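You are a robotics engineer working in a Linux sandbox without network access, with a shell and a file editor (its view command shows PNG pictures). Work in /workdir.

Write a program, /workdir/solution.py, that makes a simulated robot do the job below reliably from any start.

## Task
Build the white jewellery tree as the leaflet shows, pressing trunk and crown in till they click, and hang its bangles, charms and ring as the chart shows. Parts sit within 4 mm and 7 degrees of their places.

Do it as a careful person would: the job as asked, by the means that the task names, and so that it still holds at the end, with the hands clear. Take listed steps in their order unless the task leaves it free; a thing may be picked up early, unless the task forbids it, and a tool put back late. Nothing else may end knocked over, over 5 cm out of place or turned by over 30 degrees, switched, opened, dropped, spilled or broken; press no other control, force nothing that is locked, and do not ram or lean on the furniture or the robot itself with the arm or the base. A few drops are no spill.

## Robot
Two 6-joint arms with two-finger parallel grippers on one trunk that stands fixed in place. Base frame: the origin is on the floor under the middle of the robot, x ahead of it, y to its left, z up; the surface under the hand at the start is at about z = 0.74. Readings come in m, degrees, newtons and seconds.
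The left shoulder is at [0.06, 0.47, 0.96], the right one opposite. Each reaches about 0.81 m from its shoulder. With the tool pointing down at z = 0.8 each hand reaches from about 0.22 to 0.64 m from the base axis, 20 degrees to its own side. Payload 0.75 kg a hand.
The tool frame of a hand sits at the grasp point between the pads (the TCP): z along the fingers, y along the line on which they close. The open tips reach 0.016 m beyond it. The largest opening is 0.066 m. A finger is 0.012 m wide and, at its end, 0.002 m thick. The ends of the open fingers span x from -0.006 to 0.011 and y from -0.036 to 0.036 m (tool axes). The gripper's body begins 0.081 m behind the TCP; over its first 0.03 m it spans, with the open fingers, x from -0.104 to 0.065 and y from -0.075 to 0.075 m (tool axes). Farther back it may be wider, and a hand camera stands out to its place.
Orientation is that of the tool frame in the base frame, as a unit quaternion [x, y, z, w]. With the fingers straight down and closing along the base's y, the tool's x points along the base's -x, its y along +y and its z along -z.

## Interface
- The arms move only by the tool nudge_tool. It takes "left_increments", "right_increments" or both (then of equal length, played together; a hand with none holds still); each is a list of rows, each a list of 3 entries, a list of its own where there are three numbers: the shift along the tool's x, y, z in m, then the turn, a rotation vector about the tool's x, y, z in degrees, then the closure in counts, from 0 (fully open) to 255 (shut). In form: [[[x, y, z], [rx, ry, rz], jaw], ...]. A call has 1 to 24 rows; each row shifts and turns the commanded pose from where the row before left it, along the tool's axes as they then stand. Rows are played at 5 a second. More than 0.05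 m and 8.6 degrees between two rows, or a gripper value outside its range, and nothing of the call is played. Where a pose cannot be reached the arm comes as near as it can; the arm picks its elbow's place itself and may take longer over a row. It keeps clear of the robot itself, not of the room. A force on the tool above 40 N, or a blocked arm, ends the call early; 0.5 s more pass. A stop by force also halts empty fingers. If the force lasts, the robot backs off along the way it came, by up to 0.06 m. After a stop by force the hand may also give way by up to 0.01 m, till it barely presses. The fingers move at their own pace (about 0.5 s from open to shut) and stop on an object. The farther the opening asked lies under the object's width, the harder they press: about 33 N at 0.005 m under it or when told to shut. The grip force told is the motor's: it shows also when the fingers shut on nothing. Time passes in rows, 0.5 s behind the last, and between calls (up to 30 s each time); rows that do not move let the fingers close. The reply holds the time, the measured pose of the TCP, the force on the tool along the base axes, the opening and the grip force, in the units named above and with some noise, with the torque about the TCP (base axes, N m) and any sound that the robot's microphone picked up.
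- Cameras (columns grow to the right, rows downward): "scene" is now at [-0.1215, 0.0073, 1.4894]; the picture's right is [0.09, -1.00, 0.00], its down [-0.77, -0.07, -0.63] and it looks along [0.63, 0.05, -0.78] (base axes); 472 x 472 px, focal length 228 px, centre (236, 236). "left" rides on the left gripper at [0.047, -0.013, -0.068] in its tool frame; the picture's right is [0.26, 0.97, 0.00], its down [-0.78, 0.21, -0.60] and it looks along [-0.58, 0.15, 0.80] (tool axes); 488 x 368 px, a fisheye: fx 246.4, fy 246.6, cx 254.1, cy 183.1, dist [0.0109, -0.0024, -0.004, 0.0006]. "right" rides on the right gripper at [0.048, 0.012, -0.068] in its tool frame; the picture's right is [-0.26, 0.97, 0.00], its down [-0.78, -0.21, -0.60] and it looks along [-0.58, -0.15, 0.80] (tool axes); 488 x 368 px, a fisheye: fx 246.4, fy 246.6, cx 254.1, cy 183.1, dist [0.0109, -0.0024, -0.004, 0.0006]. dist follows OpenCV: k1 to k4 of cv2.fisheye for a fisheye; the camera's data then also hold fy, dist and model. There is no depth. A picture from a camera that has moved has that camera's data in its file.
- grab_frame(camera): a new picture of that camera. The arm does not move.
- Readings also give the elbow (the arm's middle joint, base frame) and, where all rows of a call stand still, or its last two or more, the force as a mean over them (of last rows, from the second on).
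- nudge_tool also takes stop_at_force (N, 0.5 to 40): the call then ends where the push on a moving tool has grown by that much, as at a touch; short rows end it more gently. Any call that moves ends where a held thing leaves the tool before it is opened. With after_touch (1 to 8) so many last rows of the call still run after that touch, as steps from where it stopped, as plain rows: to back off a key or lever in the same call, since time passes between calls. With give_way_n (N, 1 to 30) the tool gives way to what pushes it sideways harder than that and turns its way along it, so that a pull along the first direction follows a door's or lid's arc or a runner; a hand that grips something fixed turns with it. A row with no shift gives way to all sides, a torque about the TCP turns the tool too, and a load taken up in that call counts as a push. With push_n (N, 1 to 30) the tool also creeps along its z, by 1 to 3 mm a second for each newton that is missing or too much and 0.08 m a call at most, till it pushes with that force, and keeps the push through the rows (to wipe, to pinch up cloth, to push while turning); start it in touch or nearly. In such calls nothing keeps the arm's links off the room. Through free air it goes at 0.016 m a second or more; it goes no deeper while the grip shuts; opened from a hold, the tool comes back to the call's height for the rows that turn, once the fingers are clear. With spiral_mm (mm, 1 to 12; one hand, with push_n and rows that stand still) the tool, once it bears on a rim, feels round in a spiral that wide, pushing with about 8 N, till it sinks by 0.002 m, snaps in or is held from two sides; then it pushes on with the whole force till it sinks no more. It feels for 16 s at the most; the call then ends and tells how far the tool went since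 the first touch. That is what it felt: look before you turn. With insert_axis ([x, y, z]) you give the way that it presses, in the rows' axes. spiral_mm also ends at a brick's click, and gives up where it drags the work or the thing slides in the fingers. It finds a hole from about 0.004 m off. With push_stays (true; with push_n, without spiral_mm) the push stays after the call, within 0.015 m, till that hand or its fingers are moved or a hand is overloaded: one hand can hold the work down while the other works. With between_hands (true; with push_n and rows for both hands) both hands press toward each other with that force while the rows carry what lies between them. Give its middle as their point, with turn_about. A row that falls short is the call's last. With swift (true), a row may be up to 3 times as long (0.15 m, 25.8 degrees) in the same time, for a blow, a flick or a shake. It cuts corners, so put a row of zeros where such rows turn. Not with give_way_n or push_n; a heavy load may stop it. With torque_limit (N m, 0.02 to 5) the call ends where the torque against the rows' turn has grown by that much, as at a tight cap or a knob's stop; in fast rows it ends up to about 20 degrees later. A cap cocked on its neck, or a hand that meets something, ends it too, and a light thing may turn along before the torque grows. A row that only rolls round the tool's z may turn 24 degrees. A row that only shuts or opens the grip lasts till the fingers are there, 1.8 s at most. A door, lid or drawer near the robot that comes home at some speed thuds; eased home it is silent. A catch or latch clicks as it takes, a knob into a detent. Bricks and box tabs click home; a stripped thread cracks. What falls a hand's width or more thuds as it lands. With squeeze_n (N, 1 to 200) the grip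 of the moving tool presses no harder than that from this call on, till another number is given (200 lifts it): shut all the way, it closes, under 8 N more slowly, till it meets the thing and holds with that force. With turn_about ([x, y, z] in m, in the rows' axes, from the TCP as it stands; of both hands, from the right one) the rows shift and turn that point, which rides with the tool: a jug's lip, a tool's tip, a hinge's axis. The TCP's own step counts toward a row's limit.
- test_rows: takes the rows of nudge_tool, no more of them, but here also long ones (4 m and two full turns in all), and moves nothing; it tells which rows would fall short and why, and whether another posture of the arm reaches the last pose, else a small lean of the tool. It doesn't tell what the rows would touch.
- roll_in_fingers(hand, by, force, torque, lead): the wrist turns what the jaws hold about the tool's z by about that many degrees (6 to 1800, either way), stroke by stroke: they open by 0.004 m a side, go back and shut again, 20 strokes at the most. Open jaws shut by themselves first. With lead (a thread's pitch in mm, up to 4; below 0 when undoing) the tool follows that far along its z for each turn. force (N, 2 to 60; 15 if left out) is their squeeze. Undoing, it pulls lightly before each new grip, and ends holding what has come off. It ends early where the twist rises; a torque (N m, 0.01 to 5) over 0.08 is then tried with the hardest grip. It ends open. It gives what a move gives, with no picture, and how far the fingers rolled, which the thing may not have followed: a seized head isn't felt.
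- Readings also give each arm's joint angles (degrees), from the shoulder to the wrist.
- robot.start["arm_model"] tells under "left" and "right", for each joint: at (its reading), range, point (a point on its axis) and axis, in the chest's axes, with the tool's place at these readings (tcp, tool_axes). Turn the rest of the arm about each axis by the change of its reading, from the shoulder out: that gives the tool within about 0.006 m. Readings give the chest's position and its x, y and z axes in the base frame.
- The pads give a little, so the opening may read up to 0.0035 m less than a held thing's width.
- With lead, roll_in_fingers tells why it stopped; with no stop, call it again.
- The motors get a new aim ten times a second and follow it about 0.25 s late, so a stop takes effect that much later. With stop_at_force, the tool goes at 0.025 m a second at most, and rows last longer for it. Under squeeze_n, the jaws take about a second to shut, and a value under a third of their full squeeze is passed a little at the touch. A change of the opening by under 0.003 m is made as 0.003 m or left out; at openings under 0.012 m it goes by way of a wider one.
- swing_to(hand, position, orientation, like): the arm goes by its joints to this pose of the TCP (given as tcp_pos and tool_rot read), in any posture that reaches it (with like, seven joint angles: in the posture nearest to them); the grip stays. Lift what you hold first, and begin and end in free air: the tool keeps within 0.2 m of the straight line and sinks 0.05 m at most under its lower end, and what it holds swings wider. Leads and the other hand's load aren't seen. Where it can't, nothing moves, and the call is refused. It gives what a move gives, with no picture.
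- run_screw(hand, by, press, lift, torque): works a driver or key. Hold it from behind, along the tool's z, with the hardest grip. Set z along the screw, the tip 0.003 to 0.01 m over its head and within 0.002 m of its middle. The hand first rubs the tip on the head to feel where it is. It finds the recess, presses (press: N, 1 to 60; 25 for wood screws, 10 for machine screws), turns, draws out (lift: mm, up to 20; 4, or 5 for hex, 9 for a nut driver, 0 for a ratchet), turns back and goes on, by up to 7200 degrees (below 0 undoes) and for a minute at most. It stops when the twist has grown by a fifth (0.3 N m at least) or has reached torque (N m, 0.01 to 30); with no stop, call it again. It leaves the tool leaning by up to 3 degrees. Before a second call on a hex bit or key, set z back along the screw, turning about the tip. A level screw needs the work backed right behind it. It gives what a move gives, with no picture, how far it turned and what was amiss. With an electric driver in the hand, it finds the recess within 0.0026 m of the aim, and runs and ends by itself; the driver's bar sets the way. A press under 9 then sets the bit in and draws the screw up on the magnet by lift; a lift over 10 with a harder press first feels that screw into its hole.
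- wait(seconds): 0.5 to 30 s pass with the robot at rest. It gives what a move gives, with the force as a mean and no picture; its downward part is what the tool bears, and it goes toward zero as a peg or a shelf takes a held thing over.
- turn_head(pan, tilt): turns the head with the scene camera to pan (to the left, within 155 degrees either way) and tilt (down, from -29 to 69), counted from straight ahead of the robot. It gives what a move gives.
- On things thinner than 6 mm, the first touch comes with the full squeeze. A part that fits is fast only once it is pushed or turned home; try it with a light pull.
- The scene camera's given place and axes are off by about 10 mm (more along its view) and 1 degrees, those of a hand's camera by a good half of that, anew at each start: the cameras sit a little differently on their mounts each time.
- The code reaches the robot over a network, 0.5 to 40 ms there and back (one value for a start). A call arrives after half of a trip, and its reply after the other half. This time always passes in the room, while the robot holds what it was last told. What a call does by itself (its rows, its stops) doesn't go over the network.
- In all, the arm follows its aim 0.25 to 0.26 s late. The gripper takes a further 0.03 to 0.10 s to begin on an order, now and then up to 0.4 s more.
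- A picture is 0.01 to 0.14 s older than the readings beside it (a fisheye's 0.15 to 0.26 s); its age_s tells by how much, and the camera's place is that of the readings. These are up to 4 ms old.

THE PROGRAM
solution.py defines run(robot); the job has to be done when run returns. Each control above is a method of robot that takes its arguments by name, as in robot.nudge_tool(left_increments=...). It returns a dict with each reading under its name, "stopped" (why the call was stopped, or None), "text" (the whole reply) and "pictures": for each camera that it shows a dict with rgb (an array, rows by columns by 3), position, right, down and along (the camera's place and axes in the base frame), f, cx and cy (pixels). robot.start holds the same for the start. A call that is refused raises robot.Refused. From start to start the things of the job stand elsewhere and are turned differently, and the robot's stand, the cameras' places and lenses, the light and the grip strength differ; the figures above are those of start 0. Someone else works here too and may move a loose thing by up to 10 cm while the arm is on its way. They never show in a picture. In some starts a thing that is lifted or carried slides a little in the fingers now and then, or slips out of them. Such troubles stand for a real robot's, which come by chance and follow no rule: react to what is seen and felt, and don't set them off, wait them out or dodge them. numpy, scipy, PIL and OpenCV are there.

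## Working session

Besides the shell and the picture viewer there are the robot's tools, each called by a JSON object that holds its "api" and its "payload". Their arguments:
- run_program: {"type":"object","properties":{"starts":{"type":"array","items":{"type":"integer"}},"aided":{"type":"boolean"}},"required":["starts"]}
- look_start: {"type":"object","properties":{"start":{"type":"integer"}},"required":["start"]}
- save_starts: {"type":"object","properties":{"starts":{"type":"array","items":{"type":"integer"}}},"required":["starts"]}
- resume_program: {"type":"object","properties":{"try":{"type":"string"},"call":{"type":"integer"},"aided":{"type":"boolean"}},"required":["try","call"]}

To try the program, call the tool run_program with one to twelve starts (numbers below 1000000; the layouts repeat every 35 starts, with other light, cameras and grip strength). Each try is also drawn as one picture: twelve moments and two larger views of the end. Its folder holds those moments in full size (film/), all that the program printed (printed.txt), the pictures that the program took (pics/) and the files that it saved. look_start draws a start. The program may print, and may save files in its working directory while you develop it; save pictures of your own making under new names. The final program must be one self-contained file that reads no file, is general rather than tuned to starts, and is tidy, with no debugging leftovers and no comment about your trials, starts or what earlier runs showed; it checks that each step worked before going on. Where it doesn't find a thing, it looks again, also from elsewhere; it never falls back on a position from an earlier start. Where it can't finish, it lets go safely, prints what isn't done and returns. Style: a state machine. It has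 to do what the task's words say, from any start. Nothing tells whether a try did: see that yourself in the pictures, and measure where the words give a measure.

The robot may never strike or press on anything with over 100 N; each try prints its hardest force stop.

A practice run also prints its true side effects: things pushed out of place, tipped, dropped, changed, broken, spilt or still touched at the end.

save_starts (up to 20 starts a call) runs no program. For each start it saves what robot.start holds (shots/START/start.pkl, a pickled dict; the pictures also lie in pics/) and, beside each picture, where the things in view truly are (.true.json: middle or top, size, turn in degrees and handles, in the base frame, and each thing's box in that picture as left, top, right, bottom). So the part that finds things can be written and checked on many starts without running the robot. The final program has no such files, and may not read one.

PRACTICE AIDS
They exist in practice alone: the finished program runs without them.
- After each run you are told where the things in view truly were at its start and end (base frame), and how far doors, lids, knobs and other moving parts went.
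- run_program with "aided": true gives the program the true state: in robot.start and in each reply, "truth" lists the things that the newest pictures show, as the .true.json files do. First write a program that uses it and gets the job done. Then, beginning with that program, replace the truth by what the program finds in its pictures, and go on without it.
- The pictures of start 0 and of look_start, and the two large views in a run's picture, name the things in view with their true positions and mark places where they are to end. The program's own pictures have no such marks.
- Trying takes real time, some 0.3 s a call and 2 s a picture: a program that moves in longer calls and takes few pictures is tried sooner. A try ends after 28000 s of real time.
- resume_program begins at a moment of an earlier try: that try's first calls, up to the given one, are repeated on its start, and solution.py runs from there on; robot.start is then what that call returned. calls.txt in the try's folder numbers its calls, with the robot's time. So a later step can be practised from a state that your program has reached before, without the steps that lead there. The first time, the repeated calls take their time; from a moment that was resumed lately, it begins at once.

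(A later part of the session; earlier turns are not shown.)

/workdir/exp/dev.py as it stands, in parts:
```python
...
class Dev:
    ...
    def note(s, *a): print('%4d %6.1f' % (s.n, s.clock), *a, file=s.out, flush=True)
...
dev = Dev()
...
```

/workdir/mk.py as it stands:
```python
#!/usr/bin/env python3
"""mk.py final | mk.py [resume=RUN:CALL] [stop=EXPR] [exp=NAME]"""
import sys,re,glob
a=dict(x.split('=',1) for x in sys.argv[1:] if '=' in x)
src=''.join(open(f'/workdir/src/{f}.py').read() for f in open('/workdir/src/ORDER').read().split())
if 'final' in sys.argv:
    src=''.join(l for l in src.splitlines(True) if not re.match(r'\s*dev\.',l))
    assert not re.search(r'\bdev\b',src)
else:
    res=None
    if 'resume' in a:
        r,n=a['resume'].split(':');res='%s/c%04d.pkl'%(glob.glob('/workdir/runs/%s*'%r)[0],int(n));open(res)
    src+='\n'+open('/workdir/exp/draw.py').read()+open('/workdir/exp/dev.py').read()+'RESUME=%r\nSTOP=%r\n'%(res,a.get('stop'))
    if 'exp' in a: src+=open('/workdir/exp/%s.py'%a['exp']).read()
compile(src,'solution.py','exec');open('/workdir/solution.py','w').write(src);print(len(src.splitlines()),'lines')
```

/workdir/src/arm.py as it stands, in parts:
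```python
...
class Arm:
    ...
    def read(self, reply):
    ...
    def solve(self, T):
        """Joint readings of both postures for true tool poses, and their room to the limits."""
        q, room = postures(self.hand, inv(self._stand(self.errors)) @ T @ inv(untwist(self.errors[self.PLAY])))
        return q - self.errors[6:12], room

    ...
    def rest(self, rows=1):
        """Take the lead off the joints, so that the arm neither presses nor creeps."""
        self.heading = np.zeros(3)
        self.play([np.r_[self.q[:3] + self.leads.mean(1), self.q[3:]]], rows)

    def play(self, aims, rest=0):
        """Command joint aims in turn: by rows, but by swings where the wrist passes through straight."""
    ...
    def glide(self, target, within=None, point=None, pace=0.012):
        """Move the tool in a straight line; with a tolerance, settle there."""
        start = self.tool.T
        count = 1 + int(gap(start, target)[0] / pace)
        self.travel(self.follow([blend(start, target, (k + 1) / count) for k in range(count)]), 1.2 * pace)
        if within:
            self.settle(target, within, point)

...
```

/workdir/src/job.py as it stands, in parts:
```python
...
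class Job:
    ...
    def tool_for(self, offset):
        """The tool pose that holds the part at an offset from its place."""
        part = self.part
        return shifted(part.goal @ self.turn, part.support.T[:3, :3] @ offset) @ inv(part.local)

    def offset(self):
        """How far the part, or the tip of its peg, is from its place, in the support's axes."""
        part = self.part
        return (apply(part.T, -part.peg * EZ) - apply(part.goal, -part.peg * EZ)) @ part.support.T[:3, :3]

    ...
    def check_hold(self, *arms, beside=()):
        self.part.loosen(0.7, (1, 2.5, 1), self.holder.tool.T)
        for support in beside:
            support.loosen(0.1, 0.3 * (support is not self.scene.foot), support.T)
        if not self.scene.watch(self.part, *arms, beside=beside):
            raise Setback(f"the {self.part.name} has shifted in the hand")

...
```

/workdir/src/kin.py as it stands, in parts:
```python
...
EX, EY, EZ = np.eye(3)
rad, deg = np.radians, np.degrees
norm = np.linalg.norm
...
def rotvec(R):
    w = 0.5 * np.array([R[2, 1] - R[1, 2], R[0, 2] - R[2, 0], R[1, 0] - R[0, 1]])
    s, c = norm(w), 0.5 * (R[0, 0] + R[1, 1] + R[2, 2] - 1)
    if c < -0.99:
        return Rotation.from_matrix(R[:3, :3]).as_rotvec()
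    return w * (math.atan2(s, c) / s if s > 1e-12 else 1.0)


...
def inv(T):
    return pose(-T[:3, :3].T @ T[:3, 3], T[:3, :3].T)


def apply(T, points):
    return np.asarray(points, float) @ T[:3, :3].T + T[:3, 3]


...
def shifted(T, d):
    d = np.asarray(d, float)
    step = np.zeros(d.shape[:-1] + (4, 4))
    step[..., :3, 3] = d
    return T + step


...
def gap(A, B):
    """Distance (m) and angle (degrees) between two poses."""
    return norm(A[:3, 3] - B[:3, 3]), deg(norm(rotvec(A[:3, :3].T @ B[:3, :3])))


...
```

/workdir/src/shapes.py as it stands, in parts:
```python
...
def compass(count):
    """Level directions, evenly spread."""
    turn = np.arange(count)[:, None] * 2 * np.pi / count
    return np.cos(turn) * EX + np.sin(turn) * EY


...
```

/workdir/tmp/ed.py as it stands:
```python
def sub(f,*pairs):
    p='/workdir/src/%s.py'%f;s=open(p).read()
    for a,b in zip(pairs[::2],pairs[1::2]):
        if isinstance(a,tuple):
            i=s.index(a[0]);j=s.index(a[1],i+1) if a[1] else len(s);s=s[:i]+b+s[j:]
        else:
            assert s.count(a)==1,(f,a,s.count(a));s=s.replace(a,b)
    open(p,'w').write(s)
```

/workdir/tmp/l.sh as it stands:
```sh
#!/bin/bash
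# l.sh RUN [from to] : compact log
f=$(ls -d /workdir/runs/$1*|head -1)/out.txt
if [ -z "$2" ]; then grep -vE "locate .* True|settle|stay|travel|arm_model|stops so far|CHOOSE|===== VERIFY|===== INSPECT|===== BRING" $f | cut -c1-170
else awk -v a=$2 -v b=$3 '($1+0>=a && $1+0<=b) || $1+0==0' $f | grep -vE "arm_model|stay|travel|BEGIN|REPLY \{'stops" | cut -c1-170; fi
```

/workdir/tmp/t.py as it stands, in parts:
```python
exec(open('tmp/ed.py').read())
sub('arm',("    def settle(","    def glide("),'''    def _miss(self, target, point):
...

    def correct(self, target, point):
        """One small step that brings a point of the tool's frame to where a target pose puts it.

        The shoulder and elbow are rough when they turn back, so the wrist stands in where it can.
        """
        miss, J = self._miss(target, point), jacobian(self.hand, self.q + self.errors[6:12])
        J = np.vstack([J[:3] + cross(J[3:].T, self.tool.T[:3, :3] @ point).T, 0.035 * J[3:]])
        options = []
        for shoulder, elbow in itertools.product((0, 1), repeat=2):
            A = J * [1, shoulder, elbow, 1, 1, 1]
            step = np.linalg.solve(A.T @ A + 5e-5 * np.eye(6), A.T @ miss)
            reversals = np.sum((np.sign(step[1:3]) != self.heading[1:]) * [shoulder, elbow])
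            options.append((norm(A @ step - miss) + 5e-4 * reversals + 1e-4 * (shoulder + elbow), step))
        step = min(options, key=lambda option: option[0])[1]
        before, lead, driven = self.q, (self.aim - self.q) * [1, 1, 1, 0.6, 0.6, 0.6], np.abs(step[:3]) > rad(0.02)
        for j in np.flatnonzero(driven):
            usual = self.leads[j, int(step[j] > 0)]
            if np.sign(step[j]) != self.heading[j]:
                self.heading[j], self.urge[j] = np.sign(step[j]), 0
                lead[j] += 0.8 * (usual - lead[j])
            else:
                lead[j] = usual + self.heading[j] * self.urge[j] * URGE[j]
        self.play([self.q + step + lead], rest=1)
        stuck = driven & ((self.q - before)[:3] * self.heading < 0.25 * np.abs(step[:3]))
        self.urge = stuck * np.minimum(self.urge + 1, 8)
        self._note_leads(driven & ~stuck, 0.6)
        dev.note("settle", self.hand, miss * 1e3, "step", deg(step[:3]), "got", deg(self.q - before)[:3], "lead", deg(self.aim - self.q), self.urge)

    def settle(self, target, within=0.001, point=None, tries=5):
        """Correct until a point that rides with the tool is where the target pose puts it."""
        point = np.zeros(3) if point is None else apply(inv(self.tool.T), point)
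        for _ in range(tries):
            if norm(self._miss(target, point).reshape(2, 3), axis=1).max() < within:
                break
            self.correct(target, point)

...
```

```bash
cd /workdir && cat src/kin.py src/shapes.py exp/draw.py
```

```text
import enum
import itertools
import math

import cv2
import numpy as np
from scipy import ndimage
from scipy.sparse.csgraph import dijkstra
from scipy.spatial import ConvexHull, cKDTree
from scipy.spatial.transform import Rotation

# ---------------------------------------------------------------- geometry

EX, EY, EZ = np.eye(3)
rad, deg = np.radians, np.degrees
norm = np.linalg.norm
random = np.random.default_rng(1)


def unit(v):
    v = np.asarray(v, float)
    return v / (norm(v, axis=-1, keepdims=True) + 1e-12)


def cross(a, b):
    return np.stack([a[..., 1] * b[..., 2] - a[..., 2] * b[..., 1],
                     a[..., 2] * b[..., 0] - a[..., 0] * b[..., 2],
                     a[..., 0] * b[..., 1] - a[..., 1] * b[..., 0]], -1)


def dot(a, b):
    return np.einsum("...i,...i->...", a, b)


def grid(*axes):
    return np.stack(np.meshgrid(*axes, indexing="ij"), -1).reshape(-1, len(axes))


def ramp(x, zero, one):
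    return np.clip((x - zero) / (one - zero), 0, 1)


def rot(v):
    """Rotation matrix of a rotation vector."""
    return cv2.Rodrigues(np.asarray(v, float).reshape(3, 1))[0]


def rotvec(R):
    w = 0.5 * np.array([R[2, 1] - R[1, 2], R[0, 2] - R[2, 0], R[1, 0] - R[0, 1]])
    s, c = norm(w), 0.5 * (R[0, 0] + R[1, 1] + R[2, 2] - 1)
    if c < -0.99:
        return Rotation.from_matrix(R[:3, :3]).as_rotvec()
    return w * (math.atan2(s, c) / s if s > 1e-12 else 1.0)


def pose(p=(0, 0, 0), R=None):
    T = np.eye(4)
    T[:3, 3] = p
    if R is not None:
        T[:3, :3] = R
    return T


def inv(T):
    return pose(-T[:3, :3].T @ T[:3, 3], T[:3, :3].T)


def apply(T, points):
    return np.asarray(points, float) @ T[:3, :3].T + T[:3, 3]


def apply_each(poses, points):
    return points @ np.swapaxes(poses[:, :3, :3], 1, 2) + poses[:, None, :3, 3]


def shifted(T, d):
    d = np.asarray(d, float)
    step = np.zeros(d.shape[:-1] + (4, 4))
    step[..., :3, 3] = d
    return T + step


def backed(T, distance):
    """Tool poses drawn back along their fingers."""
    return shifted(T, -distance * T[..., :3, 2])


def twist(T):
    return np.r_[T[:3, 3], rotvec(T)]


def untwist(v):
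    return pose(v[:3], rot(v[3:6]))


def yawed(p, degrees):
    return pose(p, rot(EZ * rad(degrees)))


def frame(z, x_hint):
    """Axes with the given z, and x as near to the hint as can be."""
    z = unit(z)
    y = unit(np.cross(z, x_hint))
    return np.column_stack([np.cross(y, z), y, z])


def gap(A, B):
    """Distance (m) and angle (degrees) between two poses."""
    return norm(A[:3, 3] - B[:3, 3]), deg(norm(rotvec(A[:3, :3].T @ B[:3, :3])))


def blend(A, B, s):
    return pose(A[:3, 3] + s * (B[:3, 3] - A[:3, 3]),
                A[:3, :3] @ rot(s * rotvec(A[:3, :3].T @ B[:3, :3])))


# -------------------------------------------------------------- kinematics

HANDS = ("left", "right")
SIDE = {"left": -1.0, "right": 1.0}
SHOULDER = {"left": np.array([0.06, 0.47, 0.96]), "right": np.array([0.06, -0.47, 0.96])}
UPPER, UPPER_LEAN = math.hypot(0.05955, 0.3), math.atan2(0.05955, 0.3)
FOREARM, HAND_LENGTH = 0.3, 0.1998
JOINT_LOW = rad([-60, -95, 26, -172, -100, -172])
JOINT_HIGH = rad([100, 67, 172, 172, 120, 172])


def axis_turns(axis, a):
    c, s = np.cos(a), np.sin(a)
    i, j = (axis + 1) % 3, (axis + 2) % 3
    R = np.zeros(np.shape(a) + (3, 3))
    R[..., axis, axis] = 1
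    R[..., i, i] = R[..., j, j] = c
    R[..., j, i], R[..., i, j] = s, -s
    return R


def chain(hand, q):
    """Elbow, wrist, forearm axes and tool pose for one or many sets of joint angles."""
    q, s = np.asarray(q, float), SIDE[hand]
    upper = axis_turns(2, s * q[..., 0]) @ axis_turns(1, q[..., 1])
    elbow = SHOULDER[hand] + upper @ np.array([0.05955, 0, 0.3])
    fore = upper @ axis_turns(1, q[..., 2]) @ axis_turns(2, s * q[..., 3])
    wrist = elbow + FOREARM * fore[..., 2]
    R = fore @ axis_turns(1, q[..., 4]) @ axis_turns(2, s * q[..., 5])
    T = np.zeros(q.shape[:-1] + (4, 4))
    T[..., :3, :3], T[..., :3, 3], T[..., 3, 3] = R, wrist + HAND_LENGTH * R[..., 2], 1
    return elbow, wrist, fore, T


def forward(hand, q):
    return chain(hand, q)[3]


def postures(hand, T):
    """Both elbow-up joint solutions of tool poses, and how far each is from a limit (rad)."""
    s = SIDE[hand]
    w = T[..., :3, 3] - HAND_LENGTH * T[..., :3, 2] - SHOULDER[hand]
    c = (dot(w, w) - UPPER ** 2 - FOREARM ** 2) / (2 * UPPER * FOREARM)
    bend = np.arccos(np.clip(c, -1, 1))
    lean = (np.arctan2(np.hypot(w[..., 0], w[..., 1]), w[..., 2])
            - np.arctan2(FOREARM * np.sin(bend), UPPER + FOREARM * c))
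    heading = np.arctan2(w[..., 1], w[..., 0])
    M = np.swapaxes(axis_turns(2, heading) @ axis_turns(1, lean + bend), -1, -2) @ T[..., :3, :3]
    q = np.stack([np.stack([s * heading, lean - UPPER_LEAN, bend + UPPER_LEAN,
                            s * np.arctan2(k * M[..., 1, 2], k * M[..., 0, 2]),
                            k * np.arccos(np.clip(M[..., 2, 2], -1, 1)),
                            s * np.arctan2(k * M[..., 2, 1], -k * M[..., 2, 0])], -1) for k in (1, -1)], -2)
    return q, np.minimum(q - JOINT_LOW, JOINT_HIGH - q).min(-1)


def jacobian(hand, q):
    """Tool speed (linear, angular; base axes) for each joint's speed."""
    elbow, wrist, fore, T = chain(hand, q)
    s = SIDE[hand]
    level = axis_turns(2, s * q[0])[:, 1]
    axes = np.array([s * EZ, level, level, s * fore[:, 2], fore[:, 1], s * T[:3, 2]])
    points = np.array([SHOULDER[hand], SHOULDER[hand], elbow, wrist, wrist, wrist])
    return np.hstack([np.cross(axes, T[:3, 3] - points), axes]).T


def read_joints(hand, reply):
    """The joint angles that best agree with all the rounded readings of one reply."""
    told = rad(np.array(reply[hand + "_joint angles"], float)[[0, 1, 3, 4, 5, 6]])
    T, J = forward(hand, told), jacobian(hand, told)
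    turn = rotvec(Rotation.from_quat(reply[hand + "_tool_rot"]).as_matrix() @ T[:3, :3].T)
    A = np.vstack([J[:3] / 1e-4, J[3:] / 8e-4, np.eye(6) / 5e-4])
    b = np.r_[(reply[hand + "_tcp_pos"] - T[:3, 3]) / 1e-4, turn / 8e-4, np.zeros(6)]
    return told + np.linalg.lstsq(A, b, rcond=None)[0]


# ------------------------------------------------------------ shape models

(ANY, WHITE, WOOD, DARK, SILVER, GOLD, RED, ORANGE, YELLOW, GREEN, TEAL, BLUE, PURPLE) = range(13)


class Shape:
    """Solids (rods, tubes, boxes) and samples of the outlines that they show. Built in mm.

    A sample holds its place, tangent, outward direction, the normal of its face, a signed
    radius (on the outline of a rod), its spacing, the material inside, and whether it shows
    only against the background. The beads are spheres that fill the rods and tubes.
    """

    def __init__(self, material=WHITE, spacing=2.5):
        self.material, self.spacing = material, spacing
        self.samples = np.zeros((0, 16))
        self.rods = np.zeros((0, 9))
        self.boxes = np.zeros((0, 6))
        self.beads = np.zeros((0, 4))

    def _sample(self, places, tangent, spacing, out=0, face=0, radius=0, material=None, rim=False):
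        rows = np.zeros((len(places), 16))
        rows[:, 0:3], rows[:, 3:6], rows[:, 6:9], rows[:, 9:12] = places / 1e3, tangent, out, face
        rows[:, 12], rows[:, 13], rows[:, 15] = radius / 1e3, spacing / 1e3, rim
        rows[:, 14] = self.material if material is None else material
        self.samples = np.vstack([self.samples, rows])

    def _along(self, a, b):
        n = max(2, int(min(norm(b - a) / self.spacing + 0.437, 60)))
        return (np.arange(n) + 0.5) / n, norm(b - a) / n

    def fill(self, places, radii):
        self.beads = np.vstack([self.beads, np.c_[places, radii * np.ones(len(places))] / 1e3])

    def line(self, a, b, out, face=0, material=None, rim=False):
        a, b = np.array(a, float), np.array(b, float)
        s, spacing = self._along(a, b)
        self._sample(a + s[:, None] * (b - a), unit(b - a), spacing, out, face, material=material, rim=rim)

    def circle(self, centre, radius, face=0, outward=1, rim=False, count=20):
        """A circle about z; with outward -1 it is the mouth of a bore."""
        out = compass(count)
        self._sample(centre + radius * out, cross(EZ, out), 2 * np.pi * radius / count,
                     outward * out, face, rim=rim)

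    def rod(self, a, b, ra, rb=None, flat_ends=False):
        a, b, rb = np.array(a, float), np.array(b, float), ra if rb is None else rb
        self.rods = np.vstack([self.rods, np.r_[a, b, ra, rb, 0] / 1e3])
        s, spacing = self._along(a, b)
        for side in (1, -1):
            self._sample(a + s[:, None] * (b - a), unit(b - a), spacing, radius=side * (ra + s * (rb - ra)))
        inset = min(0.5, 0.6 * ra / norm(b - a)) if flat_ends else 0
        s = np.linspace(inset, 1 - inset, 2 + int(norm(b - a) / max(ra, 4)))
        self.fill(a + s[:, None] * (b - a), ra + s * (rb - ra))

    def drum(self, low, high, ra, rb):
        """An upright rod with flat ends."""
        self.rod(low * EZ, high * EZ, ra, rb, flat_ends=True)
        self.circle(low * EZ, ra)
        self.circle(high * EZ, rb)

    def ball(self, centre, radius):
        turn = np.arange(6)[:, None] * 2.4
        height = (np.arange(6)[:, None] + 0.5) / 6
        tangents = np.hstack([np.sqrt(1 - height ** 2) * np.hstack([np.cos(turn), np.sin(turn)]), height])
        for side in (1, -1):
            self._sample(np.tile(np.array(centre, float), (6, 1)), tangents, 0.8 * radius, radius=side * radius)
        self.fill([centre], radius)

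    def limb(self, points, *radii):
        """A chain of rods with a round tip; its girth runs through the given radii."""
        radii = np.interp(np.linspace(0, 1, len(points)), np.linspace(0, 1, len(radii)), radii)
        for k in range(len(points) - 1):
            self.rod(points[k], points[k + 1], radii[k], radii[k + 1])
        self.ball(points[-1], radii[-1])

    def band(self, outer, inner, width):
        """A short tube about z."""
        self.rods = np.vstack([self.rods, np.r_[-width / 2 * EZ, width / 2 * EZ, outer, outer, inner] / 1e3])
        wall = (outer - inner) / 2
        for side in (1, -1):
            self._sample(np.outer([-0.3, 0, 0.3], width * EZ), EZ, width / 3, radius=side * outer)
            for radius, outward in ((outer, 1), (inner, -1)):
                self.circle(side * width / 2 * EZ, radius, side * EZ, outward, True, 24 + int(outer))
        for z in (wall - width / 2, 0, width / 2 - wall):
            self.fill(compass(int(1.3 * outer)) * (inner + wall) + z * EZ, wall + 0.3)

    def peg(self, half_x, half_y, length):
        """A square-cut wooden peg under the origin."""
        self.block(0, 0, half_x, half_y, -length, 0, ANY, top=False)
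        self.outline((0, 0, -length), half_x, half_y, material=ANY, face=-EZ)
        self.fill(np.outer([half_x - length, -half_x], EZ), half_y)

    def outline(self, centre, half_x, half_y, yaw=0.0, outward=1, material=None, face=EZ):
        """A level rectangle; with outward -1 it is the mouth of a hole."""
        R = rot(EZ * rad(yaw))
        for u, v, hu, hv in ((R[:, 0], R[:, 1], half_x, half_y), (R[:, 1], R[:, 0], half_y, half_x)):
            for side in (1, -1):
                middle = np.array(centre) + side * hu * u
                self.line(middle - hv * v, middle + hv * v, outward * side * u, face, material)

    def box(self, x, y, half_x, half_y, low, high):
        self.boxes = np.vstack([self.boxes, np.r_[x, y, (low + high) / 2, half_x, half_y, (high - low) / 2] / 1e3])

    def block(self, x, y, half_x, half_y, low, high, material=None, top=True, sides=True):
        self.box(x, y, half_x, half_y, low, high)
        if top:
            self.outline((x, y, high), half_x, half_y, material=material)
        for u, v, hu, hv in ((EX, EY, half_x, half_y), (EY, EX, half_y, half_x)) if sides else ():
            for side in (1, -1):
                middle = np.array([x, y, low]) + side * hu * u
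                self.line(middle - hv * v, middle + hv * v, -EZ, side * u, material)
                for end in (1, -1):
                    corner = middle + end * hv * v
                    self.line(corner, corner + EZ * (high - low), end * v, side * u, material)


def compass(count):
    """Level directions, evenly spread."""
    turn = np.arange(count)[:, None] * 2 * np.pi / count
    return np.cos(turn) * EX + np.sin(turn) * EY


class Node:
    """A frame whose pose in its parent is known to within a covariance; it may carry a shape."""

    def __init__(self, local, shape=None, parent=None):
        self.local, self.shape, self.parent = local.copy(), shape, parent
        self.cov = None

    @property
    def T(self):
        return self.local if self.parent is None else self.parent.T @ self.local

    @property
    def beads(self):
        return np.c_[apply(self.T, self.shape.beads[:, :3]), self.shape.beads[:, 3]]

    @property
    def middle(self):
        return apply(self.T, self.shape.beads[:, :3].mean(0))

    def doubt(self, mm, degrees):
        self.cov = np.diag(np.r_[np.ones(3) * mm / 1e3, rad(np.ones(3) * degrees)] ** 2 + 1e-12)
        return self

    def loosen(self, mm, degrees, about=None):
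        """Add to the doubt a shift along, and a turn about, the axes of some pose."""
        about = pose(self.shape.beads[:, :3].mean(0)) if about is None else inv(self.T) @ about
        R = about[:3, :3]
        spread = np.block([[R, cross(about[:3, 3], R.T).T], [0 * R, R]]) * np.r_[np.ones(3) * mm / 1e3, rad(np.ones(3) * degrees)]
        self.cov = self.cov + spread @ spread.T

    def attach(self, parent):
        self.local = self.T if parent is None else inv(parent.T) @ self.T
        self.parent = parent

    def lineage(self):
        return [self] + (self.parent.lineage() if self.parent else [])


def hidden(eye, points, bodies, shrink=0.0004):
    """Which of the points lie behind a solid of the bodies, seen from the eye."""
    out = np.zeros(len(points), bool)
    for body in bodies:
        back = inv(body.T)
        o = apply(back, eye)
        d = (points - eye) @ back[:3, :3].T
        rods, boxes = body.shape.rods, body.shape.boxes
        dd = dot(d, d)[:, None]
        if len(rods):
            centre, axis = (rods[:, 0:3] + rods[:, 3:6]) / 2 - o, rods[:, 3:6] - rods[:, 0:3]
            half = norm(axis, axis=1) / 2
            i, k = np.nonzero(dot(centre, centre) - (d @ centre.T) ** 2 / dd < half ** 2 + rods[:, 6:8].max(1) ** 2)
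            if len(i):
                axis, c, ray, h = axis[k] / (2 * half[k, None]), centre[k], d[i], half[k] - shrink
                h0, dh = -dot(c, axis), dot(ray, axis) + 1e-12
                t1, t2 = (-h - h0) / dh, (h - h0) / dh
                low, high = np.maximum(np.minimum(t1, t2), 0), np.minimum(np.maximum(t1, t2), 1)
                p0, dp = -c - h0[:, None] * axis, ray - dh[:, None] * axis
                t = np.clip(-dot(p0, dp) / (dot(dp, dp) + 1e-12), low, high)
                radius = rods[k, 6] + (rods[k, 7] - rods[k, 6]) * (0.5 + (h0 + t * dh) / (2 * half[k]))
                widest = np.maximum(norm(p0 + low[:, None] * dp, axis=1), norm(p0 + high[:, None] * dp, axis=1))
                out[i[(low < high) & (norm(p0 + t[:, None] * dp, axis=1) < radius - shrink)
                      & (widest > rods[k, 8] + shrink)]] = True
        if len(boxes):
            centre, half = boxes[:, :3] - o, boxes[:, 3:] - shrink
            i, k = np.nonzero(dot(centre, centre) - (d @ centre.T) ** 2 / dd < dot(half, half))
            t1, t2 = (centre[k] - half[k]) / (d[i] + 1e-12), (centre[k] + half[k]) / (d[i] + 1e-12)
            low, high = np.minimum(t1, t2).max(1), np.maximum(t1, t2).min(1)
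            out[i[np.maximum(low, 0) < np.minimum(high, 1)]] = True
    return out


# ------------------------------------------------------------- the gripper

def prism(profile):
    """Corners (m) of a solid given as (x, z, lowest y, highest y) in mm."""
    return np.array([(x, y, z) for x, z, low, high in profile for y in (low, high)]) / 1e3


FINGER = prism([(-2.6, 15.5, 0, 2), (8.8, 15.5, 0, 2), (-21.5, -38, 5.4, 26), (19.5, -38, 5.4, 26)])
KNUCKLE = prism([(x, z, 5.4, 27) for x, z in
                 ((-22, -38), (18, -38), (24, -41.5), (27.5, -48), (27.5, -56), (22, -82), (-28, -82), (-28, -52))])
RAIL = prism([(x, z, -y, y) for x in (-28, 20) for z, y in ((-81, 75), (-103, 75), (-128, 52))])
HOUSING = prism([(x, z, -40, 40) for x in (-32, 28) for z in (-100, -165)])
BRACKET = prism([(x, z, -23, 23) for x, z in ((-30, -112), (-101, -93), (-112, -117), (-73, -137), (-30, -137))])
LENS_BOX = prism([(x, z, 2, 27) for x, z in ((24, -100), (66, -90), (66, -74), (52, -62), (40, -66))])
MOUNT = {"left": pose([0.0474, -0.0126, -0.0673], rot(rad([-31.156, -23.98, 72.45]))),
         "right": pose([0.0474, 0.0125, -0.0677], rot(rad([-25.70, -33.38, 100.82])))}
FINGER_TIP, PAD_MIDDLE, FULL_OPENING = 0.0155, 0.003, 0.066


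def finger_shape(side):
    """The outline that a finger shows to its hand's camera."""
    shape, flip = Shape(DARK, 2), np.array([1, side, 1])
    shape.line(flip * (6.9, -0.1, 15), flip * (-1.4, -0.1, 15), EZ, -side * EY)
    shape.line(flip * (-1.4, -0.1, 15), flip * (-25.6, 6.7, -51), unit(flip * (-1, -1, 0)))
    back = flip * np.array([(8.5, 1.9, 15), (11.7, 8.8, -1), (14.6, 15.7, -16), (17.1, 21.6, -29)])
    knuckle = [flip * (15.3 + 11.8 * np.sin(a), 26.5, -50.5 + 11.8 * np.cos(a)) for a in rad(np.arange(30, 110, 15))]
    for points, out in ((back, unit(flip)), (knuckle, side * EY)):
        for a, b in itertools.pairwise(points):
            shape.line(a, b, out)
    return shape


def skin(corners, spacing):
    """Points spread over the hull of some corners."""
    weights = np.array([(a, b, 24 - a - b) for a in range(25) for b in range(25 - a)]) / 24
    points = np.vstack([weights @ corners[face] for face in ConvexHull(corners).simplices])
    kept, distance = list(corners), cKDTree(corners).query(points)[0]
    while distance.max() > spacing:
        kept.append(points[distance.argmax()])
        distance = np.minimum(distance, norm(points - kept[-1], axis=1))
    return np.array(kept)


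class Gripper:
    """The gripper's bulk in the tool frame: convex pieces, and points on them."""

    def __init__(self, hand):
        flip = np.array([1, -1, 1])
        pieces = [(FINGER, 1, 0), (FINGER * flip, -1, 0), (KNUCKLE, 1, 1), (KNUCKLE * flip, -1, 1),
                  (RAIL, 0, 3), (HOUSING, 0, 4), (BRACKET, 0, 4), (LENS_BOX * [1, SIDE[hand], 1], 0, 3)]
        self.corners = [(corners, slide) for corners, slide, _ in pieces]
        planes, points = [], []
        for corners, slide, margin in pieces:
            faces = np.unique(ConvexHull(corners).equations.round(6), axis=0)
            planes.append(np.c_[faces[:, :3], faces[:, 3] - margin / 1e3, -faces[:, 1] * slide / 2])
            spread = skin(corners, 0.007 if margin == 0 else 0.014)
            points.append(np.c_[spread, np.tile([margin / 1e3, slide / 2], (len(spread), 1))])
        self.starts = np.cumsum([0] + [len(p) for p in planes[:-1]])
        self.planes, self.points = np.vstack(planes).astype(np.float32), np.vstack(points)

    def beads(self, opening):
        return self.points[:, :4] + np.outer(self.points[:, 4] * opening, [0, 1, 0, 0])

    def pieces(self, opening):
        return [corners + EY * slide * opening / 2 for corners, slide in self.corners]

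    def distance(self, points, opening):
        """A lower bound on the distance of points in the tool frame from the gripper."""
        terms = np.empty((5, len(points)), np.float32)
        terms[:3], terms[3], terms[4] = points.T, 1, opening
        return np.min([(planes @ terms).max(0) for planes in np.split(self.planes, self.starts[1:])], 0)
U=np.repeat([1e3,57.2958],3)
def ortho(v,z,x,y,res,org=(0,0),g=0.02):
    xs=np.arange(x[1],x[0],-res);ys=np.arange(y[1],y[0],-res)
    P=grid(xs+org[0],ys+org[1],[z]).reshape(len(xs),len(ys),3)
    uv=v.project(P).astype('f');im=cv2.remap(v.raw,uv,None,cv2.INTER_CUBIC).clip(0,255).astype('u1')[...,::-1].copy()
    return im
def draw(v,outs,s=2,label='',mask=False):
    im=v.raw[...,::-1].astype('u1')
    if mask: im[v.depth<1,0]=160
    im=cv2.resize(im,None,fx=s,fy=s,interpolation=cv2.INTER_CUBIC)
    for o in outs:
        if o.view is not v: continue
        sup=o.support() if hasattr(o,'merit') else np.ones(len(o.uv))
        for (u,w),k in zip(o.uv,sup):
            x,y=int((u+.5)*s),int((w+.5)*s);im[max(y-1,0):y+1,max(x-1,0):x+1]=(0,255,0) if k>0.4 else (0,0,255)
    cv2.putText(im,label,(3,20),0,0.6,(0,255,255),2);return im
def sheet(ims,name='tmp/a.png',W=2000):
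    h=max(i.shape[0] for i in ims);w=max(i.shape[1] for i in ims);c=max(1,min(len(ims),W//w));r=-(-len(ims)//c)
    M=np.zeros((h*r,w*c,3),'u1')
    for k,i in enumerate(ims): M[k//c*h:k//c*h+i.shape[0],k%c*w:k%c*w+i.shape[1]]=i
    cv2.imwrite(name,M)
np.set_printoptions(suppress=True,linewidth=170,precision=2)
```

```bash
cd /workdir && tmp/l.sh 016 | cut -c1-150 | head -80
```

```text
 253  344.0 first [-1.7   2.4  20.22] [-0.77  2.23 19.37] tilt [ 1.08 -1.12 -1.28] slip [-0.66 -0.14  2.  ] [-0.9, 1.8, -4.9] [0. 0. 0.]
 253  344.0 BIAS (0, 0)
 258  347.0 hover [ 0.26  0.07 18.36] [ 0.05  0.33 17.48] tilt [0.81 0.05 0.07] slip [-0.21 -0.01 -0.04] [-9.4, 8.2, -1.3] [0. 0. 0.]
 261  348.1 down [-0.38  0.13 14.14] [-0.25 -0.27 14.81] tilt [ 0.77  0.34 -0.21] slip [ 0.05 -0.21  0.12] [-7.2, 6.2, 0.5] [0. 0. 0.]
 264  349.2 down [ 0.2   0.17 13.07] [ 0.48  0.14 13.12] tilt [ 0.77  0.57 -0.09] slip [ 0.15  0.04 -0.04] [-6.1, 5.2, -0.1] [0. 0. 0.]
 267  350.3 down [ 0.49 -0.04 12.88] [ 0.4   0.16 13.08] tilt [ 1.18  0.55 -0.07] slip [-0.04  0.2   0.03] [-9.3, 9.2, 0.5] [0. 0. 0.]
 270  351.4 down [ 0.6   0.1  13.19] [ 0.37 -0.18 13.03] tilt [ 0.94  0.52 -0.2 ] slip [ 0.12 -0.24  0.1 ] [-3.3, 4.2, 5.6] [0. 1. 0.]
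 273  352.5 down [ 0.65 -0.26 13.03] [ 0.48  0.03 13.06] tilt [ 1.08  0.39 -0.1 ] slip [-0.04  0.17  0.04] [-4.8, 6.4, 7.6] [1. 2. 0.]
 276  353.6 down [ 0.69 -0.23 13.3 ] [ 0.39 -0.01 13.12] tilt [ 1.05  0.89 -0.12] slip [ 0.42  0.03 -0.15] [-6.0, 7.3, 6.1] [0. 3. 0.]
 279  354.8 down [ 0.52  0.06 12.99] [ 0.27 -0.25 13.02] tilt [ 1.07  1.19 -0.04] slip [ 0.25 -0.08 -0.16] [-10.1, 10.5, 6.3] [1. 0. 0.]
 282  355.9 down [ 0.64 -0.07 12.98] [ 0.5  -0.18 13.04] tilt [ 1.18  1.1  -0.26] slip [ 0.33 -0.11 -0.08] [-3.0, 4.4, 7.4] [0. 1. 0.]
 285  357.0 down [ 1.05  0.06 13.09] [ 0.45  0.03 13.06] tilt [ 1.54  0.97 -0.05] slip [ 0.43  0.05 -0.37] [-6.4, 6.2, 7.7] [0. 2. 0.]
 288  358.1 down [ 0.49  0.06 13.05] [ 0.16 -0.05 13.18] tilt [ 1.64  1.33 -0.  ] slip [ 0.36  0.03 -0.27] [-5.0, 7.3, 10.1] [1. 3. 0.]
 291  359.2 down [ 0.56  0.53 12.96] [ 0.35  0.03 13.22] tilt [ 1.21  1.38 -0.15] slip [ 0.34 -0.65 -0.15] [-9.5, 9.0, 8.1] [0. 4. 0.]
 295  361.4 out [-1.41  1.22 19.86] [-1.11  1.09 20.09] tilt [ 1.59  1.54 -0.06] slip [-0.03 -0.14 -0.18] [-0.6, 2.1, -1.0] [0. 0. 0.]
 295  361.4 BIAS (0.8, 0)
 302  366.2 hover [-0.29  1.86 17.34] [-0.17  1.86 17.45] tilt [0.17 0.38 0.1 ] slip [ 0.13 -0.01 -0.24] [9.1, -9.7, -1.4] [0. 0. 0.]
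 305  367.3 down [-0.34  1.12 14.64] [ 0.1   1.33 15.15] tilt [-0.38 -0.2   0.16] slip [-0.26  0.01  0.1 ] [8.8, -8.3, -1.1] [0. 0. 0.]
 308  368.5 down [ 0.55  0.36 14.17] [ 0.19  0.46 13.74] tilt [-0.59 -0.86 -0.11] slip [-0.15  0.21  0.22] [7.5, -8.5, -0.5] [0. 0. 0.]
 311  369.6 down [ 0.12 -0.37 13.53] [-0.04 -0.71 13.42] tilt [-1.5  -0.4  -0.15] slip [ 0.34 -0.31 -0.28] [8.1, -8.7, -0.4] [0. 0. 0.]
 314  370.7 down [ 0.14 -0.5  13.14] [ 0.12 -0.31 13.11] tilt [-1.44 -0.54 -0.05] slip [-0.04  0.29  0.04] [8.2, -9.2, 0.6] [0. 0. 0.]
 317  371.9 down [-0.13 -0.11 12.68] [ 0.05 -0.01 12.88] tilt [-1.61 -0.96 -0.06] slip [-0.36 -0.06  0.21] [6.9, -9.0, 1.4] [0. 0. 0.]
 320  373.0 down [ 0.32  0.25 11.05] [-0.03 -0.14 12.36] tilt [-0.78 -0.13  0.05] slip [ 0.31 -0.26 -0.02] [-8.9, 8.3, 0.0] [1. 0. 0.]
 323  374.1 down [ 0.36 -0.18 11.19] [0.18 0.18 9.64] tilt [ 0.   -0.02 -0.14] slip [-0.05  0.22  0.  ] [-11.9, 11.0, 2.4] [0. 0. 0.]
 326  375.2 down [0.08 0.35 5.57] [-0.02 -0.03  6.79] tilt [ 0.33  0.3  -0.08] slip [0.22 0.01 0.06] [-7.3, 7.9, 1.6] [0. 0. 0.]
 329  376.4 down [ 0.2  -0.38  3.55] [0.05 0.08 2.83] tilt [ 0.81 -0.27 -0.27] slip [-0.42  0.05  0.39] [-4.6, 4.0, 2.4] [0. 0. 0.]
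 332  377.5 down [-0.08  0.13  0.36] [1.18 0.71 0.15] tilt [ 0.7  -1.33  0.03] slip [-1.3  -0.09  0.49] [-4.5, 4.8, 3.0] [0. 0. 0.]
 336  380.3 out [ 2.87  2.73 24.58] [ 1.92  2.07 24.4 ] tilt [0.34 0.37 0.24] slip [ 1.53 -0.44 -1.16] [0.9, -0.3, -0.3] [0. 0. 0.]
 336  380.3 BIAS (0, -1.2)
 343  385.1 hover [ 0.4  -2.43 21.83] [ 0.53 -2.02 21.94] tilt [-0.32 -0.44  0.12] slip [-0.34  0.23  0.1 ] [-3.4, 3.1, -2.2] [0. 0. 0.]
 346  386.3 down [-0.01 -1.85 21.7 ] [ 0.29 -2.69 22.52] tilt [-0.41 -0.18 -0.12] slip [ 0.2  -0.11  0.01] [-5.4, 6.1, 0.4] [0. 1. 0.]
 349  387.4 down [ 0.73 -1.61 20.94] [ 0.82 -0.84 20.12] tilt [ 0.03 -0.39  0.09] slip [-0.27  0.31 -0.08] [0.7, -1.3, 2.8] [0. 0. 0.]
 352  388.5 down [ 0.27 -0.59 16.8 ] [-0.79 -0.82 16.75] tilt [ 0.21  0.32 -0.17] slip [ 0.33 -0.13  0.04] [-4.5, 3.8, 0.4] [0. 0. 0.]
 355  389.7 down [-1.18 -0.1  13.4 ] [-0.84 -0.48 13.55] tilt [ 0.35  0.1  -0.26] slip [-0.28 -0.22  0.34] [-6.5, 6.8, 0.9] [1. 0. 0.]
 358  390.8 down [-0.32 -0.68 13.21] [-0.38 -0.34 13.12] tilt [ 0.44  0.02 -0.09] slip [-0.02  0.2  -0.15] [-9.3, 11.6, 2.9] [0. 0. 0.]
 361  391.9 down [-0.06 -0.39 13.16] [-0.33 -0.36 13.18] tilt [ 0.5   0.23 -0.09] slip [0.28 0.03 0.02] [-7.8, 7.4, 4.7] [0. 1. 0.]
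 364  393.1 down [-0.01 -0.32 13.26] [-0.13 -0.28 13.08] tilt [ 0.55  0.25 -0.26] slip [0.17 0.03 0.01] [-7.5, 9.4, 6.6] [1. 2. 0.]
 367  394.2 down [ 0.59 -1.04 12.93] [-0.16 -0.29 13.07] tilt [ 0.39  0.09 -0.21] slip [0.   0.05 0.03] [-7.2, 8.8, 8.5] [2. 0. 0.]
 370  395.3 down [-0.07 -0.37 13.09] [-0.06 -0.36 13.14] tilt [ 0.33  0.08 -0.28] slip [ 0.04 -0.15  0.08] [-6.5, 9.2, 8.4] [3. 1. 0.]
 373  396.4 down [ 0.82 -0.71 13.23] [-0.13 -0.32 13.14] tilt [ 0.31  0.09 -0.17] slip [0.16 0.15 0.  ] [-6.1, 9.2, 8.7] [4. 2. 0.]
 376  397.5 down [ 0.77 -0.94 13.24] [-0.04 -0.41 13.18] tilt [0.03 0.08 0.07] slip [ 0.03 -0.05 -0.02] [-7.4, 8.0, 10.8] [5. 3. 0.]
 379  398.6 down [ 1.04 -1.12 13.19] [ 0.09 -0.52 13.07] tilt [-0.4   0.1   0.19] slip [ 0.1  -0.14 -0.06] [-3.8, 5.8, 11.9] [6. 0. 0.]
 382  399.8 down [ 0.45 -0.55 13.  ] [ 0.   -0.52 12.94] tilt [0.2  0.21 0.01] slip [ 0.27  0.06 -0.21] [-12.1, 14.6, 7.7] [0. 0. 0.]
 386  402.2 out [-1.55 -2.04 20.86] [-0.85 -1.85 20.97] tilt [0.79 0.26 0.04] slip [-0.13  0.13 -0.22] [4.8, -5.7, 2.1] [0. 0. 0.]
 386  402.2 BIAS (-1.6, 0)
 391  405.1 hover [-1.15  0.54 19.68] [-1.46  0.83 19.5 ] tilt [ 1.45 -0.19  0.12] slip [-0.46  0.08  0.25] [1.5, -1.4, 0.6] [0. 0. 0.]
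 394  406.2 down [-3.64  0.46 15.15] [-3.46  0.67 15.28] tilt [0.85 0.18 0.13] slip [-0.1  -0.36 -0.06] [4.1, -5.6, 2.6] [1. 0. 0.]
 397  407.3 down [-1.66  0.57 13.97] [-2.21  0.23 14.4 ] tilt [ 0.42 -0.13  0.2 ] slip [-0.05  0.13  0.14] [5.5, -5.0, 3.1] [0. 0. 0.]
 400  408.4 down [-0.79 -0.11 13.21] [-0.54  0.02 13.06] tilt [-0.66 -0.33  0.01] slip [-0.39 -0.24  0.06] [5.9, -6.8, 3.2] [0. 0. 0.]
 403  409.5 down [-0.79 -0.08 11.96] [-0.54  0.04 12.09] tilt [-0.69 -0.22  0.19] slip [-0.01  0.08 -0.13] [6.1, -5.5, 1.9] [0. 0. 0.]
 406  410.6 down [-0.89  0.2  10.72] [-0.49 -0.2  10.72] tilt [-1.47 -0.04  0.33] slip [ 0.07 -0.61 -0.28] [7.0, -5.4, 3.1] [1. 0. 0.]
 409  411.6 down [-0.49 -0.01  7.31] [-0.37 -0.46  8.11] tilt [-2.86 -1.24 -0.11] slip [-0.66 -1.22  0.08] [7.0, -6.5, 6.5] [0. 0. 0.]
 412  412.7 down [-0.33 -0.41  4.58] [-0.48 -0.58  5.01] tilt [-1.8  -0.68 -0.7 ] slip [-0.23 -1.37  0.38] [-9.1, 10.3, 4.5] [0. 0. 0.]
 415  413.8 down [-0.62  0.08  0.33] [-0.72 -0.73  0.13] tilt [-0.77  0.68 -0.77] slip [ 0.73 -0.62 -0.13] [-7.3, 9.0, 2.6] [0. 0. 0.]
 419  416.6 out [-0.47 -1.96 23.69] [-0.09 -0.1  23.04] tilt [ 0.15 -1.17 -1.36] slip [-1.22  1.08  0.77] [-1.2, 3.3, -0.3] [0. 0. 0.]
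 419  416.6 BIAS (0, 2)
 426  421.4 hover [-0.44  3.72 19.05] [-0.94  3.82 18.87] tilt [ 0.6  -0.03  0.28] slip [0.04 0.25 0.08] [9.0, -9.6, -0.1] [0. 0. 0.]
 429  422.5 down [-1.32  1.95 15.94] [-1.53  1.86 16.03] tilt [-0.76 -0.23 -0.24] slip [-0.12 -0.52  0.14] [8.4, -9.4, -0.7] [0. 0. 0.]
 432  423.6 down [-1.32  2.28 14.86] [-1.08  2.44 15.09] tilt [-1.04 -0.52 -0.27] slip [-0.2  -0.17  0.13] [9.1, -9.9, 0.1] [0. 0. 0.]
 435  424.7 down [ 0.77  2.3  14.75] [ 0.76  2.34 14.7 ] tilt [-1.71 -0.91  0.19] slip [-0.02  0.05  0.07] [9.2, -9.6, -1.0] [0. 0. 0.]
 438  425.8 down [ 0.81  2.38 14.69] [ 0.85  2.48 14.67] tilt [-2.   -0.92  0.37] slip [ 0.06  0.03 -0.07] [9.8, -10.4, 0.0] [0. 0. 0.]
 441  426.9 down [-0.41  1.34 14.31] [-0.57  1.2  14.47] tilt [-1.34 -0.51 -0.63] slip [-0.34 -0.86  0.24] [-7.5, 8.2, -0.7] [1. 0. 0.]
 444  428.0 down [ 0.08  0.93 13.69] [ 0.01  0.87 13.72] tilt [-0.62 -0.09 -0.2 ] slip [-0.11 -0.05  0.06] [-8.1, 8.9, 1.4] [0. 0. 0.]
 447  429.1 down [ 0.26  0.72 13.64] [-0.11  0.73 13.73] tilt [-0.22  0.12 -0.34] slip [ 0.21 -0.09 -0.02] [-8.2, 8.4, 1.0] [0. 0. 0.]
 450  430.2 down [-0.01  0.64 13.66] [-0.4   0.35 13.79] tilt [-0.38  0.39 -0.52] slip [ 0.32 -0.22 -0.  ] [-5.3, 5.3, 3.7] [0. 1. 0.]
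 453  431.3 down [-0.23  0.17 13.65] [-0.02  0.44 13.44] tilt [-0.11 -0.09  0.01] slip [-0.3   0.09  0.02] [-9.0, 8.2, 4.1] [0. 0. 0.]
 456  432.4 down [-0.03  0.26 13.28] [ 0.06  0.4  13.28] tilt [-0.11 -0.06 -0.13] slip [0.04 0.01 0.02] [-1.4, -0.5, 6.6] [1. 1. 0.]
 459  433.5 down [ 0.15  0.35 13.25] [-0.67 -0.14 13.4 ] tilt [-0.37  0.76 -0.78] slip [ 0.82 -0.38 -0.  ] [-6.9, 5.0, 4.5] [0. 2. 0.]
 462  434.6 down [ 0.76  1.51 12.46] [-0.15  0.06 13.29] tilt [-1.9   1.44 -0.04] slip [ 1.04 -1.93 -0.94] [-5.2, 6.5, 7.2] [0. 0. 0.]
 465  435.7 down [-0.49  1.9   6.98] [-0.12 -0.41  8.74] tilt [-3.01  1.8  -0.52] slip [ 0.76 -3.09 -0.89] [-7.6, 7.3, -0.3] [0. 0. 0.]
 469  438.1 out [-1.05 -0.12 20.9 ] [ 0.01 -0.23 20.78] tilt [-3.4   0.38 -1.05] slip [-1.34 -0.63  0.62] [3.3, -5.1, 0.1] [0. 0. 0.]
 469  438.1 BIAS (0, 0)
 475  442.0 hover [-0.5   0.2  18.25] [-0.82  0.63 17.88] tilt [ 0.11  0.14 -0.23] slip [0.02 0.1  0.06] [-7.5, 9.2, -1.8] [1. 0. 0.]
 478  443.1 down [ 0.1   0.39 16.92] [-0.47  0.05 17.21] tilt [-0.17  0.25 -0.36] slip [ 0.21 -0.37  0.03] [-5.4, 5.8, 0.9] [2. 0. 0.]
 481  444.2 down [ 0.8  -0.12 16.24] [ 0.68  0.05 15.98] tilt [-0.09 -0.2  -0.1 ] slip [-0.29  0.2   0.1 ] [-4.6, 5.9, 0.5] [3. 0. 0.]
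 484  445.3 down [-0.32 -0.51 13.52] [ 0.73 -0.32 13.82] tilt [ 0.41 -0.08  0.19] slip [-0.05  0.36 -0.06] [-8.1, 10.1, -1.3] [0. 0. 0.]
 487  446.4 down [ 0.64 -1.11 13.83] [ 0.09 -0.95 13.43] tilt [ 0.02 -0.1   0.03] slip [-0.06 -0.31  0.14] [-3.4, 2.0, 1.7] [1. 1. 0.]
 490  447.5 down [ 0.15 -0.86 13.31] [-0.1  -1.02 13.43] tilt [ 0.05 -0.03 -0.13] slip [ 0.13 -0.07  0.01] [-5.5, 6.6, 2.6] [2. 2. 0.]
 493  448.6 down [ 0.02 -0.94 13.43] [-0.06 -0.96 13.39] tilt [ 0.05 -0.03 -0.12] slip [ 0.03 -0.04  0.02] [-4.6, 4.5, 4.1] [3. 3. 0.]
 496  449.7 down [ 0.84 -0.85 13.49] [-0.17 -1.14 13.6 ] tilt [-0.18  0.73 -0.42] slip [ 0.87 -0.2   0.08] [-0.4, -0.5, 7.8] [0. 4. 0.]
```

```bash
cd /workdir && cat > tmp/e.py <<'EOF'
exec(open('tmp/ed.py').read())
sub('arm','''    def correct(self, target, point):
        """One small step that brings a point of the tool's frame to where a target pose puts it.

        The shoulder and elbow are rough when they turn back, so the wrist stands in where it can.
        """''','''    def correct(self, target, point, stir=0):
        """One small step that brings a point of the tool's frame to where a target pose puts it.

        The shoulder and elbow are rough when they turn back, so the wrist stands in where it can.
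        Stirring, the point also goes once round a small level circle.
        """''',
'''        self.play([self.q + step + lead], rest=1)
        stuck''','''        A = J * [1, 0, 0, 1, 1, 1] * np.c_[[1, 1, 0.5, 1, 1, 1]]
        circle = stir * compass(6)[:6 * bool(stir)] @ np.linalg.solve(A.T @ A + 3e-3 * np.eye(6), A[:3].T).T
        self.play(self.q + step + lead + np.vstack([circle, np.zeros(6)]), rest=1)
        stuck''')
EOF
python3 tmp/e.py
cat > exp/e9.py <<'EOF'
def experiment(job):
    part, arm = job.part, job.holder
    def tip(): return apply(part.T, -part.peg * EZ)
    def state(tag):
        before = job.offset(); l0 = part.local
        job.check_hold(arm, arm.other, beside=[part.support])
        dev.note(tag, job.offset() * 1e3, 'tilt', deg(rotvec(inv(part.goal) @ part.T)).round(1), 'slip %.1f' % norm(deg(rotvec(part.local @ inv(l0)))), arm.reply[arm.hand + '_contact_force'][2], arm.urge[1])
    arm.glide(shifted(arm.tool.T, 0.004 * EZ)); state('first')
    for stir in (1, 2, 1, 2, 1.5, 3, 1.5, 1.5):
        dev.note('STIR', stir)
        arm.settle(job.tool_for((part.peg + 0.004) * EZ), 0.0015, tip()); job.check_hold(arm, arm.other, beside=[part.support])
        for k in range(13):
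            h = job.offset()[2]
            if h < 0.0095 or arm.urge[1] > 3 or gap(part.goal, part.T)[1] > 8: break
            s = stir / 1e3 * (0.0115 < h < 0.0142)
            arm.correct(job.tool_for((h - 0.002) * EZ), apply(part.local, -part.peg * EZ), s); state('stir' if s else 'down')
        arm.glide(shifted(arm.tool.T, (0.023 - job.offset()[2]) * EZ), pace=0.005); arm.rest(); job.check_hold(arm, arm.other, beside=[part.support])
EOF
./mk.py resume=014_start16:250 exp=e9
```

```text
2130 lines
```

{"api": "resume_program", "payload": {"try": "014_start16", "call": 250}}

```text
start 16: the program ran to its end; ended at 444 s after 201 calls; force stops 0; side effects: jt bough long is still touched; picture: runs/017_start16/film.png
truly, at the start (base frame, m): long bough middle [0.341, 0.281, 0.789], turned 90.0 degrees; purple resin bangle middle [0.575, -0.215, 0.783], turned 0.0 degrees; long bough middle [0.388, 0.281, 0.789], turned 90.0 degrees; teal resin bangle middle [0.575, -0.267, 0.783], turned 0.0 degrees; medium bough middle [0.435, 0.272, 0.789], turned 90.0 degrees; red resin bangle middle [0.575, -0.319, 0.783], turned 0.0 degrees; medium bough middle [0.482, 0.272, 0.789], turned 90.0 degrees; yellow resin bangle middle [0.483, -0.215, 0.783], turned 0.0 degrees; short bough middle [0.528, 0.263, 0.79], turned 90.0 degrees; blue resin bangle middle [0.483, -0.267, 0.783], turned 0.0 degrees; short bough middle [0.575, 0.263, 0.79], turned 90.0 degrees; orange resin bangle middle [0.483, -0.319, 0.783], turned 0.0 degrees; heart hoop charm middle [0.393, -0.3, 0.781], turned 0.0 degrees; square hoop charm middle [0.393, -0.345, 0.781], turned 0.0 degrees; ring spur middle [0.453, 0.151, 0.781], turned 83.0 degrees; green resin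 ring middle [0.268, -0.11, 0.745], turned 105.0 degrees
truly, at the end (base frame, m): long bough middle [0.517, -0.088, 0.776], turned -35.0 degrees; purple resin bangle middle [0.575, -0.215, 0.783], turned 0.0 degrees; long bough middle [0.473, 0.097, 0.895], turned 111.0 degrees; teal resin bangle middle [0.575, -0.267, 0.783], turned 0.0 degrees; medium bough middle [0.435, 0.272, 0.789], turned 90.0 degrees; red resin bangle middle [0.575, -0.319, 0.783], turned 0.0 degrees; medium bough middle [0.482, 0.272, 0.789], turned 90.0 degrees; yellow resin bangle middle [0.483, -0.215, 0.783], turned 0.0 degrees; short bough middle [0.528, 0.263, 0.79], turned 90.0 degrees; blue resin bangle middle [0.483, -0.267, 0.783], turned 0.0 degrees; short bough middle [0.575, 0.263, 0.79], turned 90.0 degrees; ring spur middle [0.453, 0.151, 0.781], turned 83.0 degrees; green resin ring middle [0.268, -0.11, 0.745], turned 105.0 degrees; long trunk piece middle [0.51, 0.0, 0.81], turned -93.0 degrees; medium trunk piece middle [0.51, 0.0, 0.893], turned -93.0 degrees; short trunk piece middle [0.51, 0.0, 0.96], turned -93.0 degrees
```

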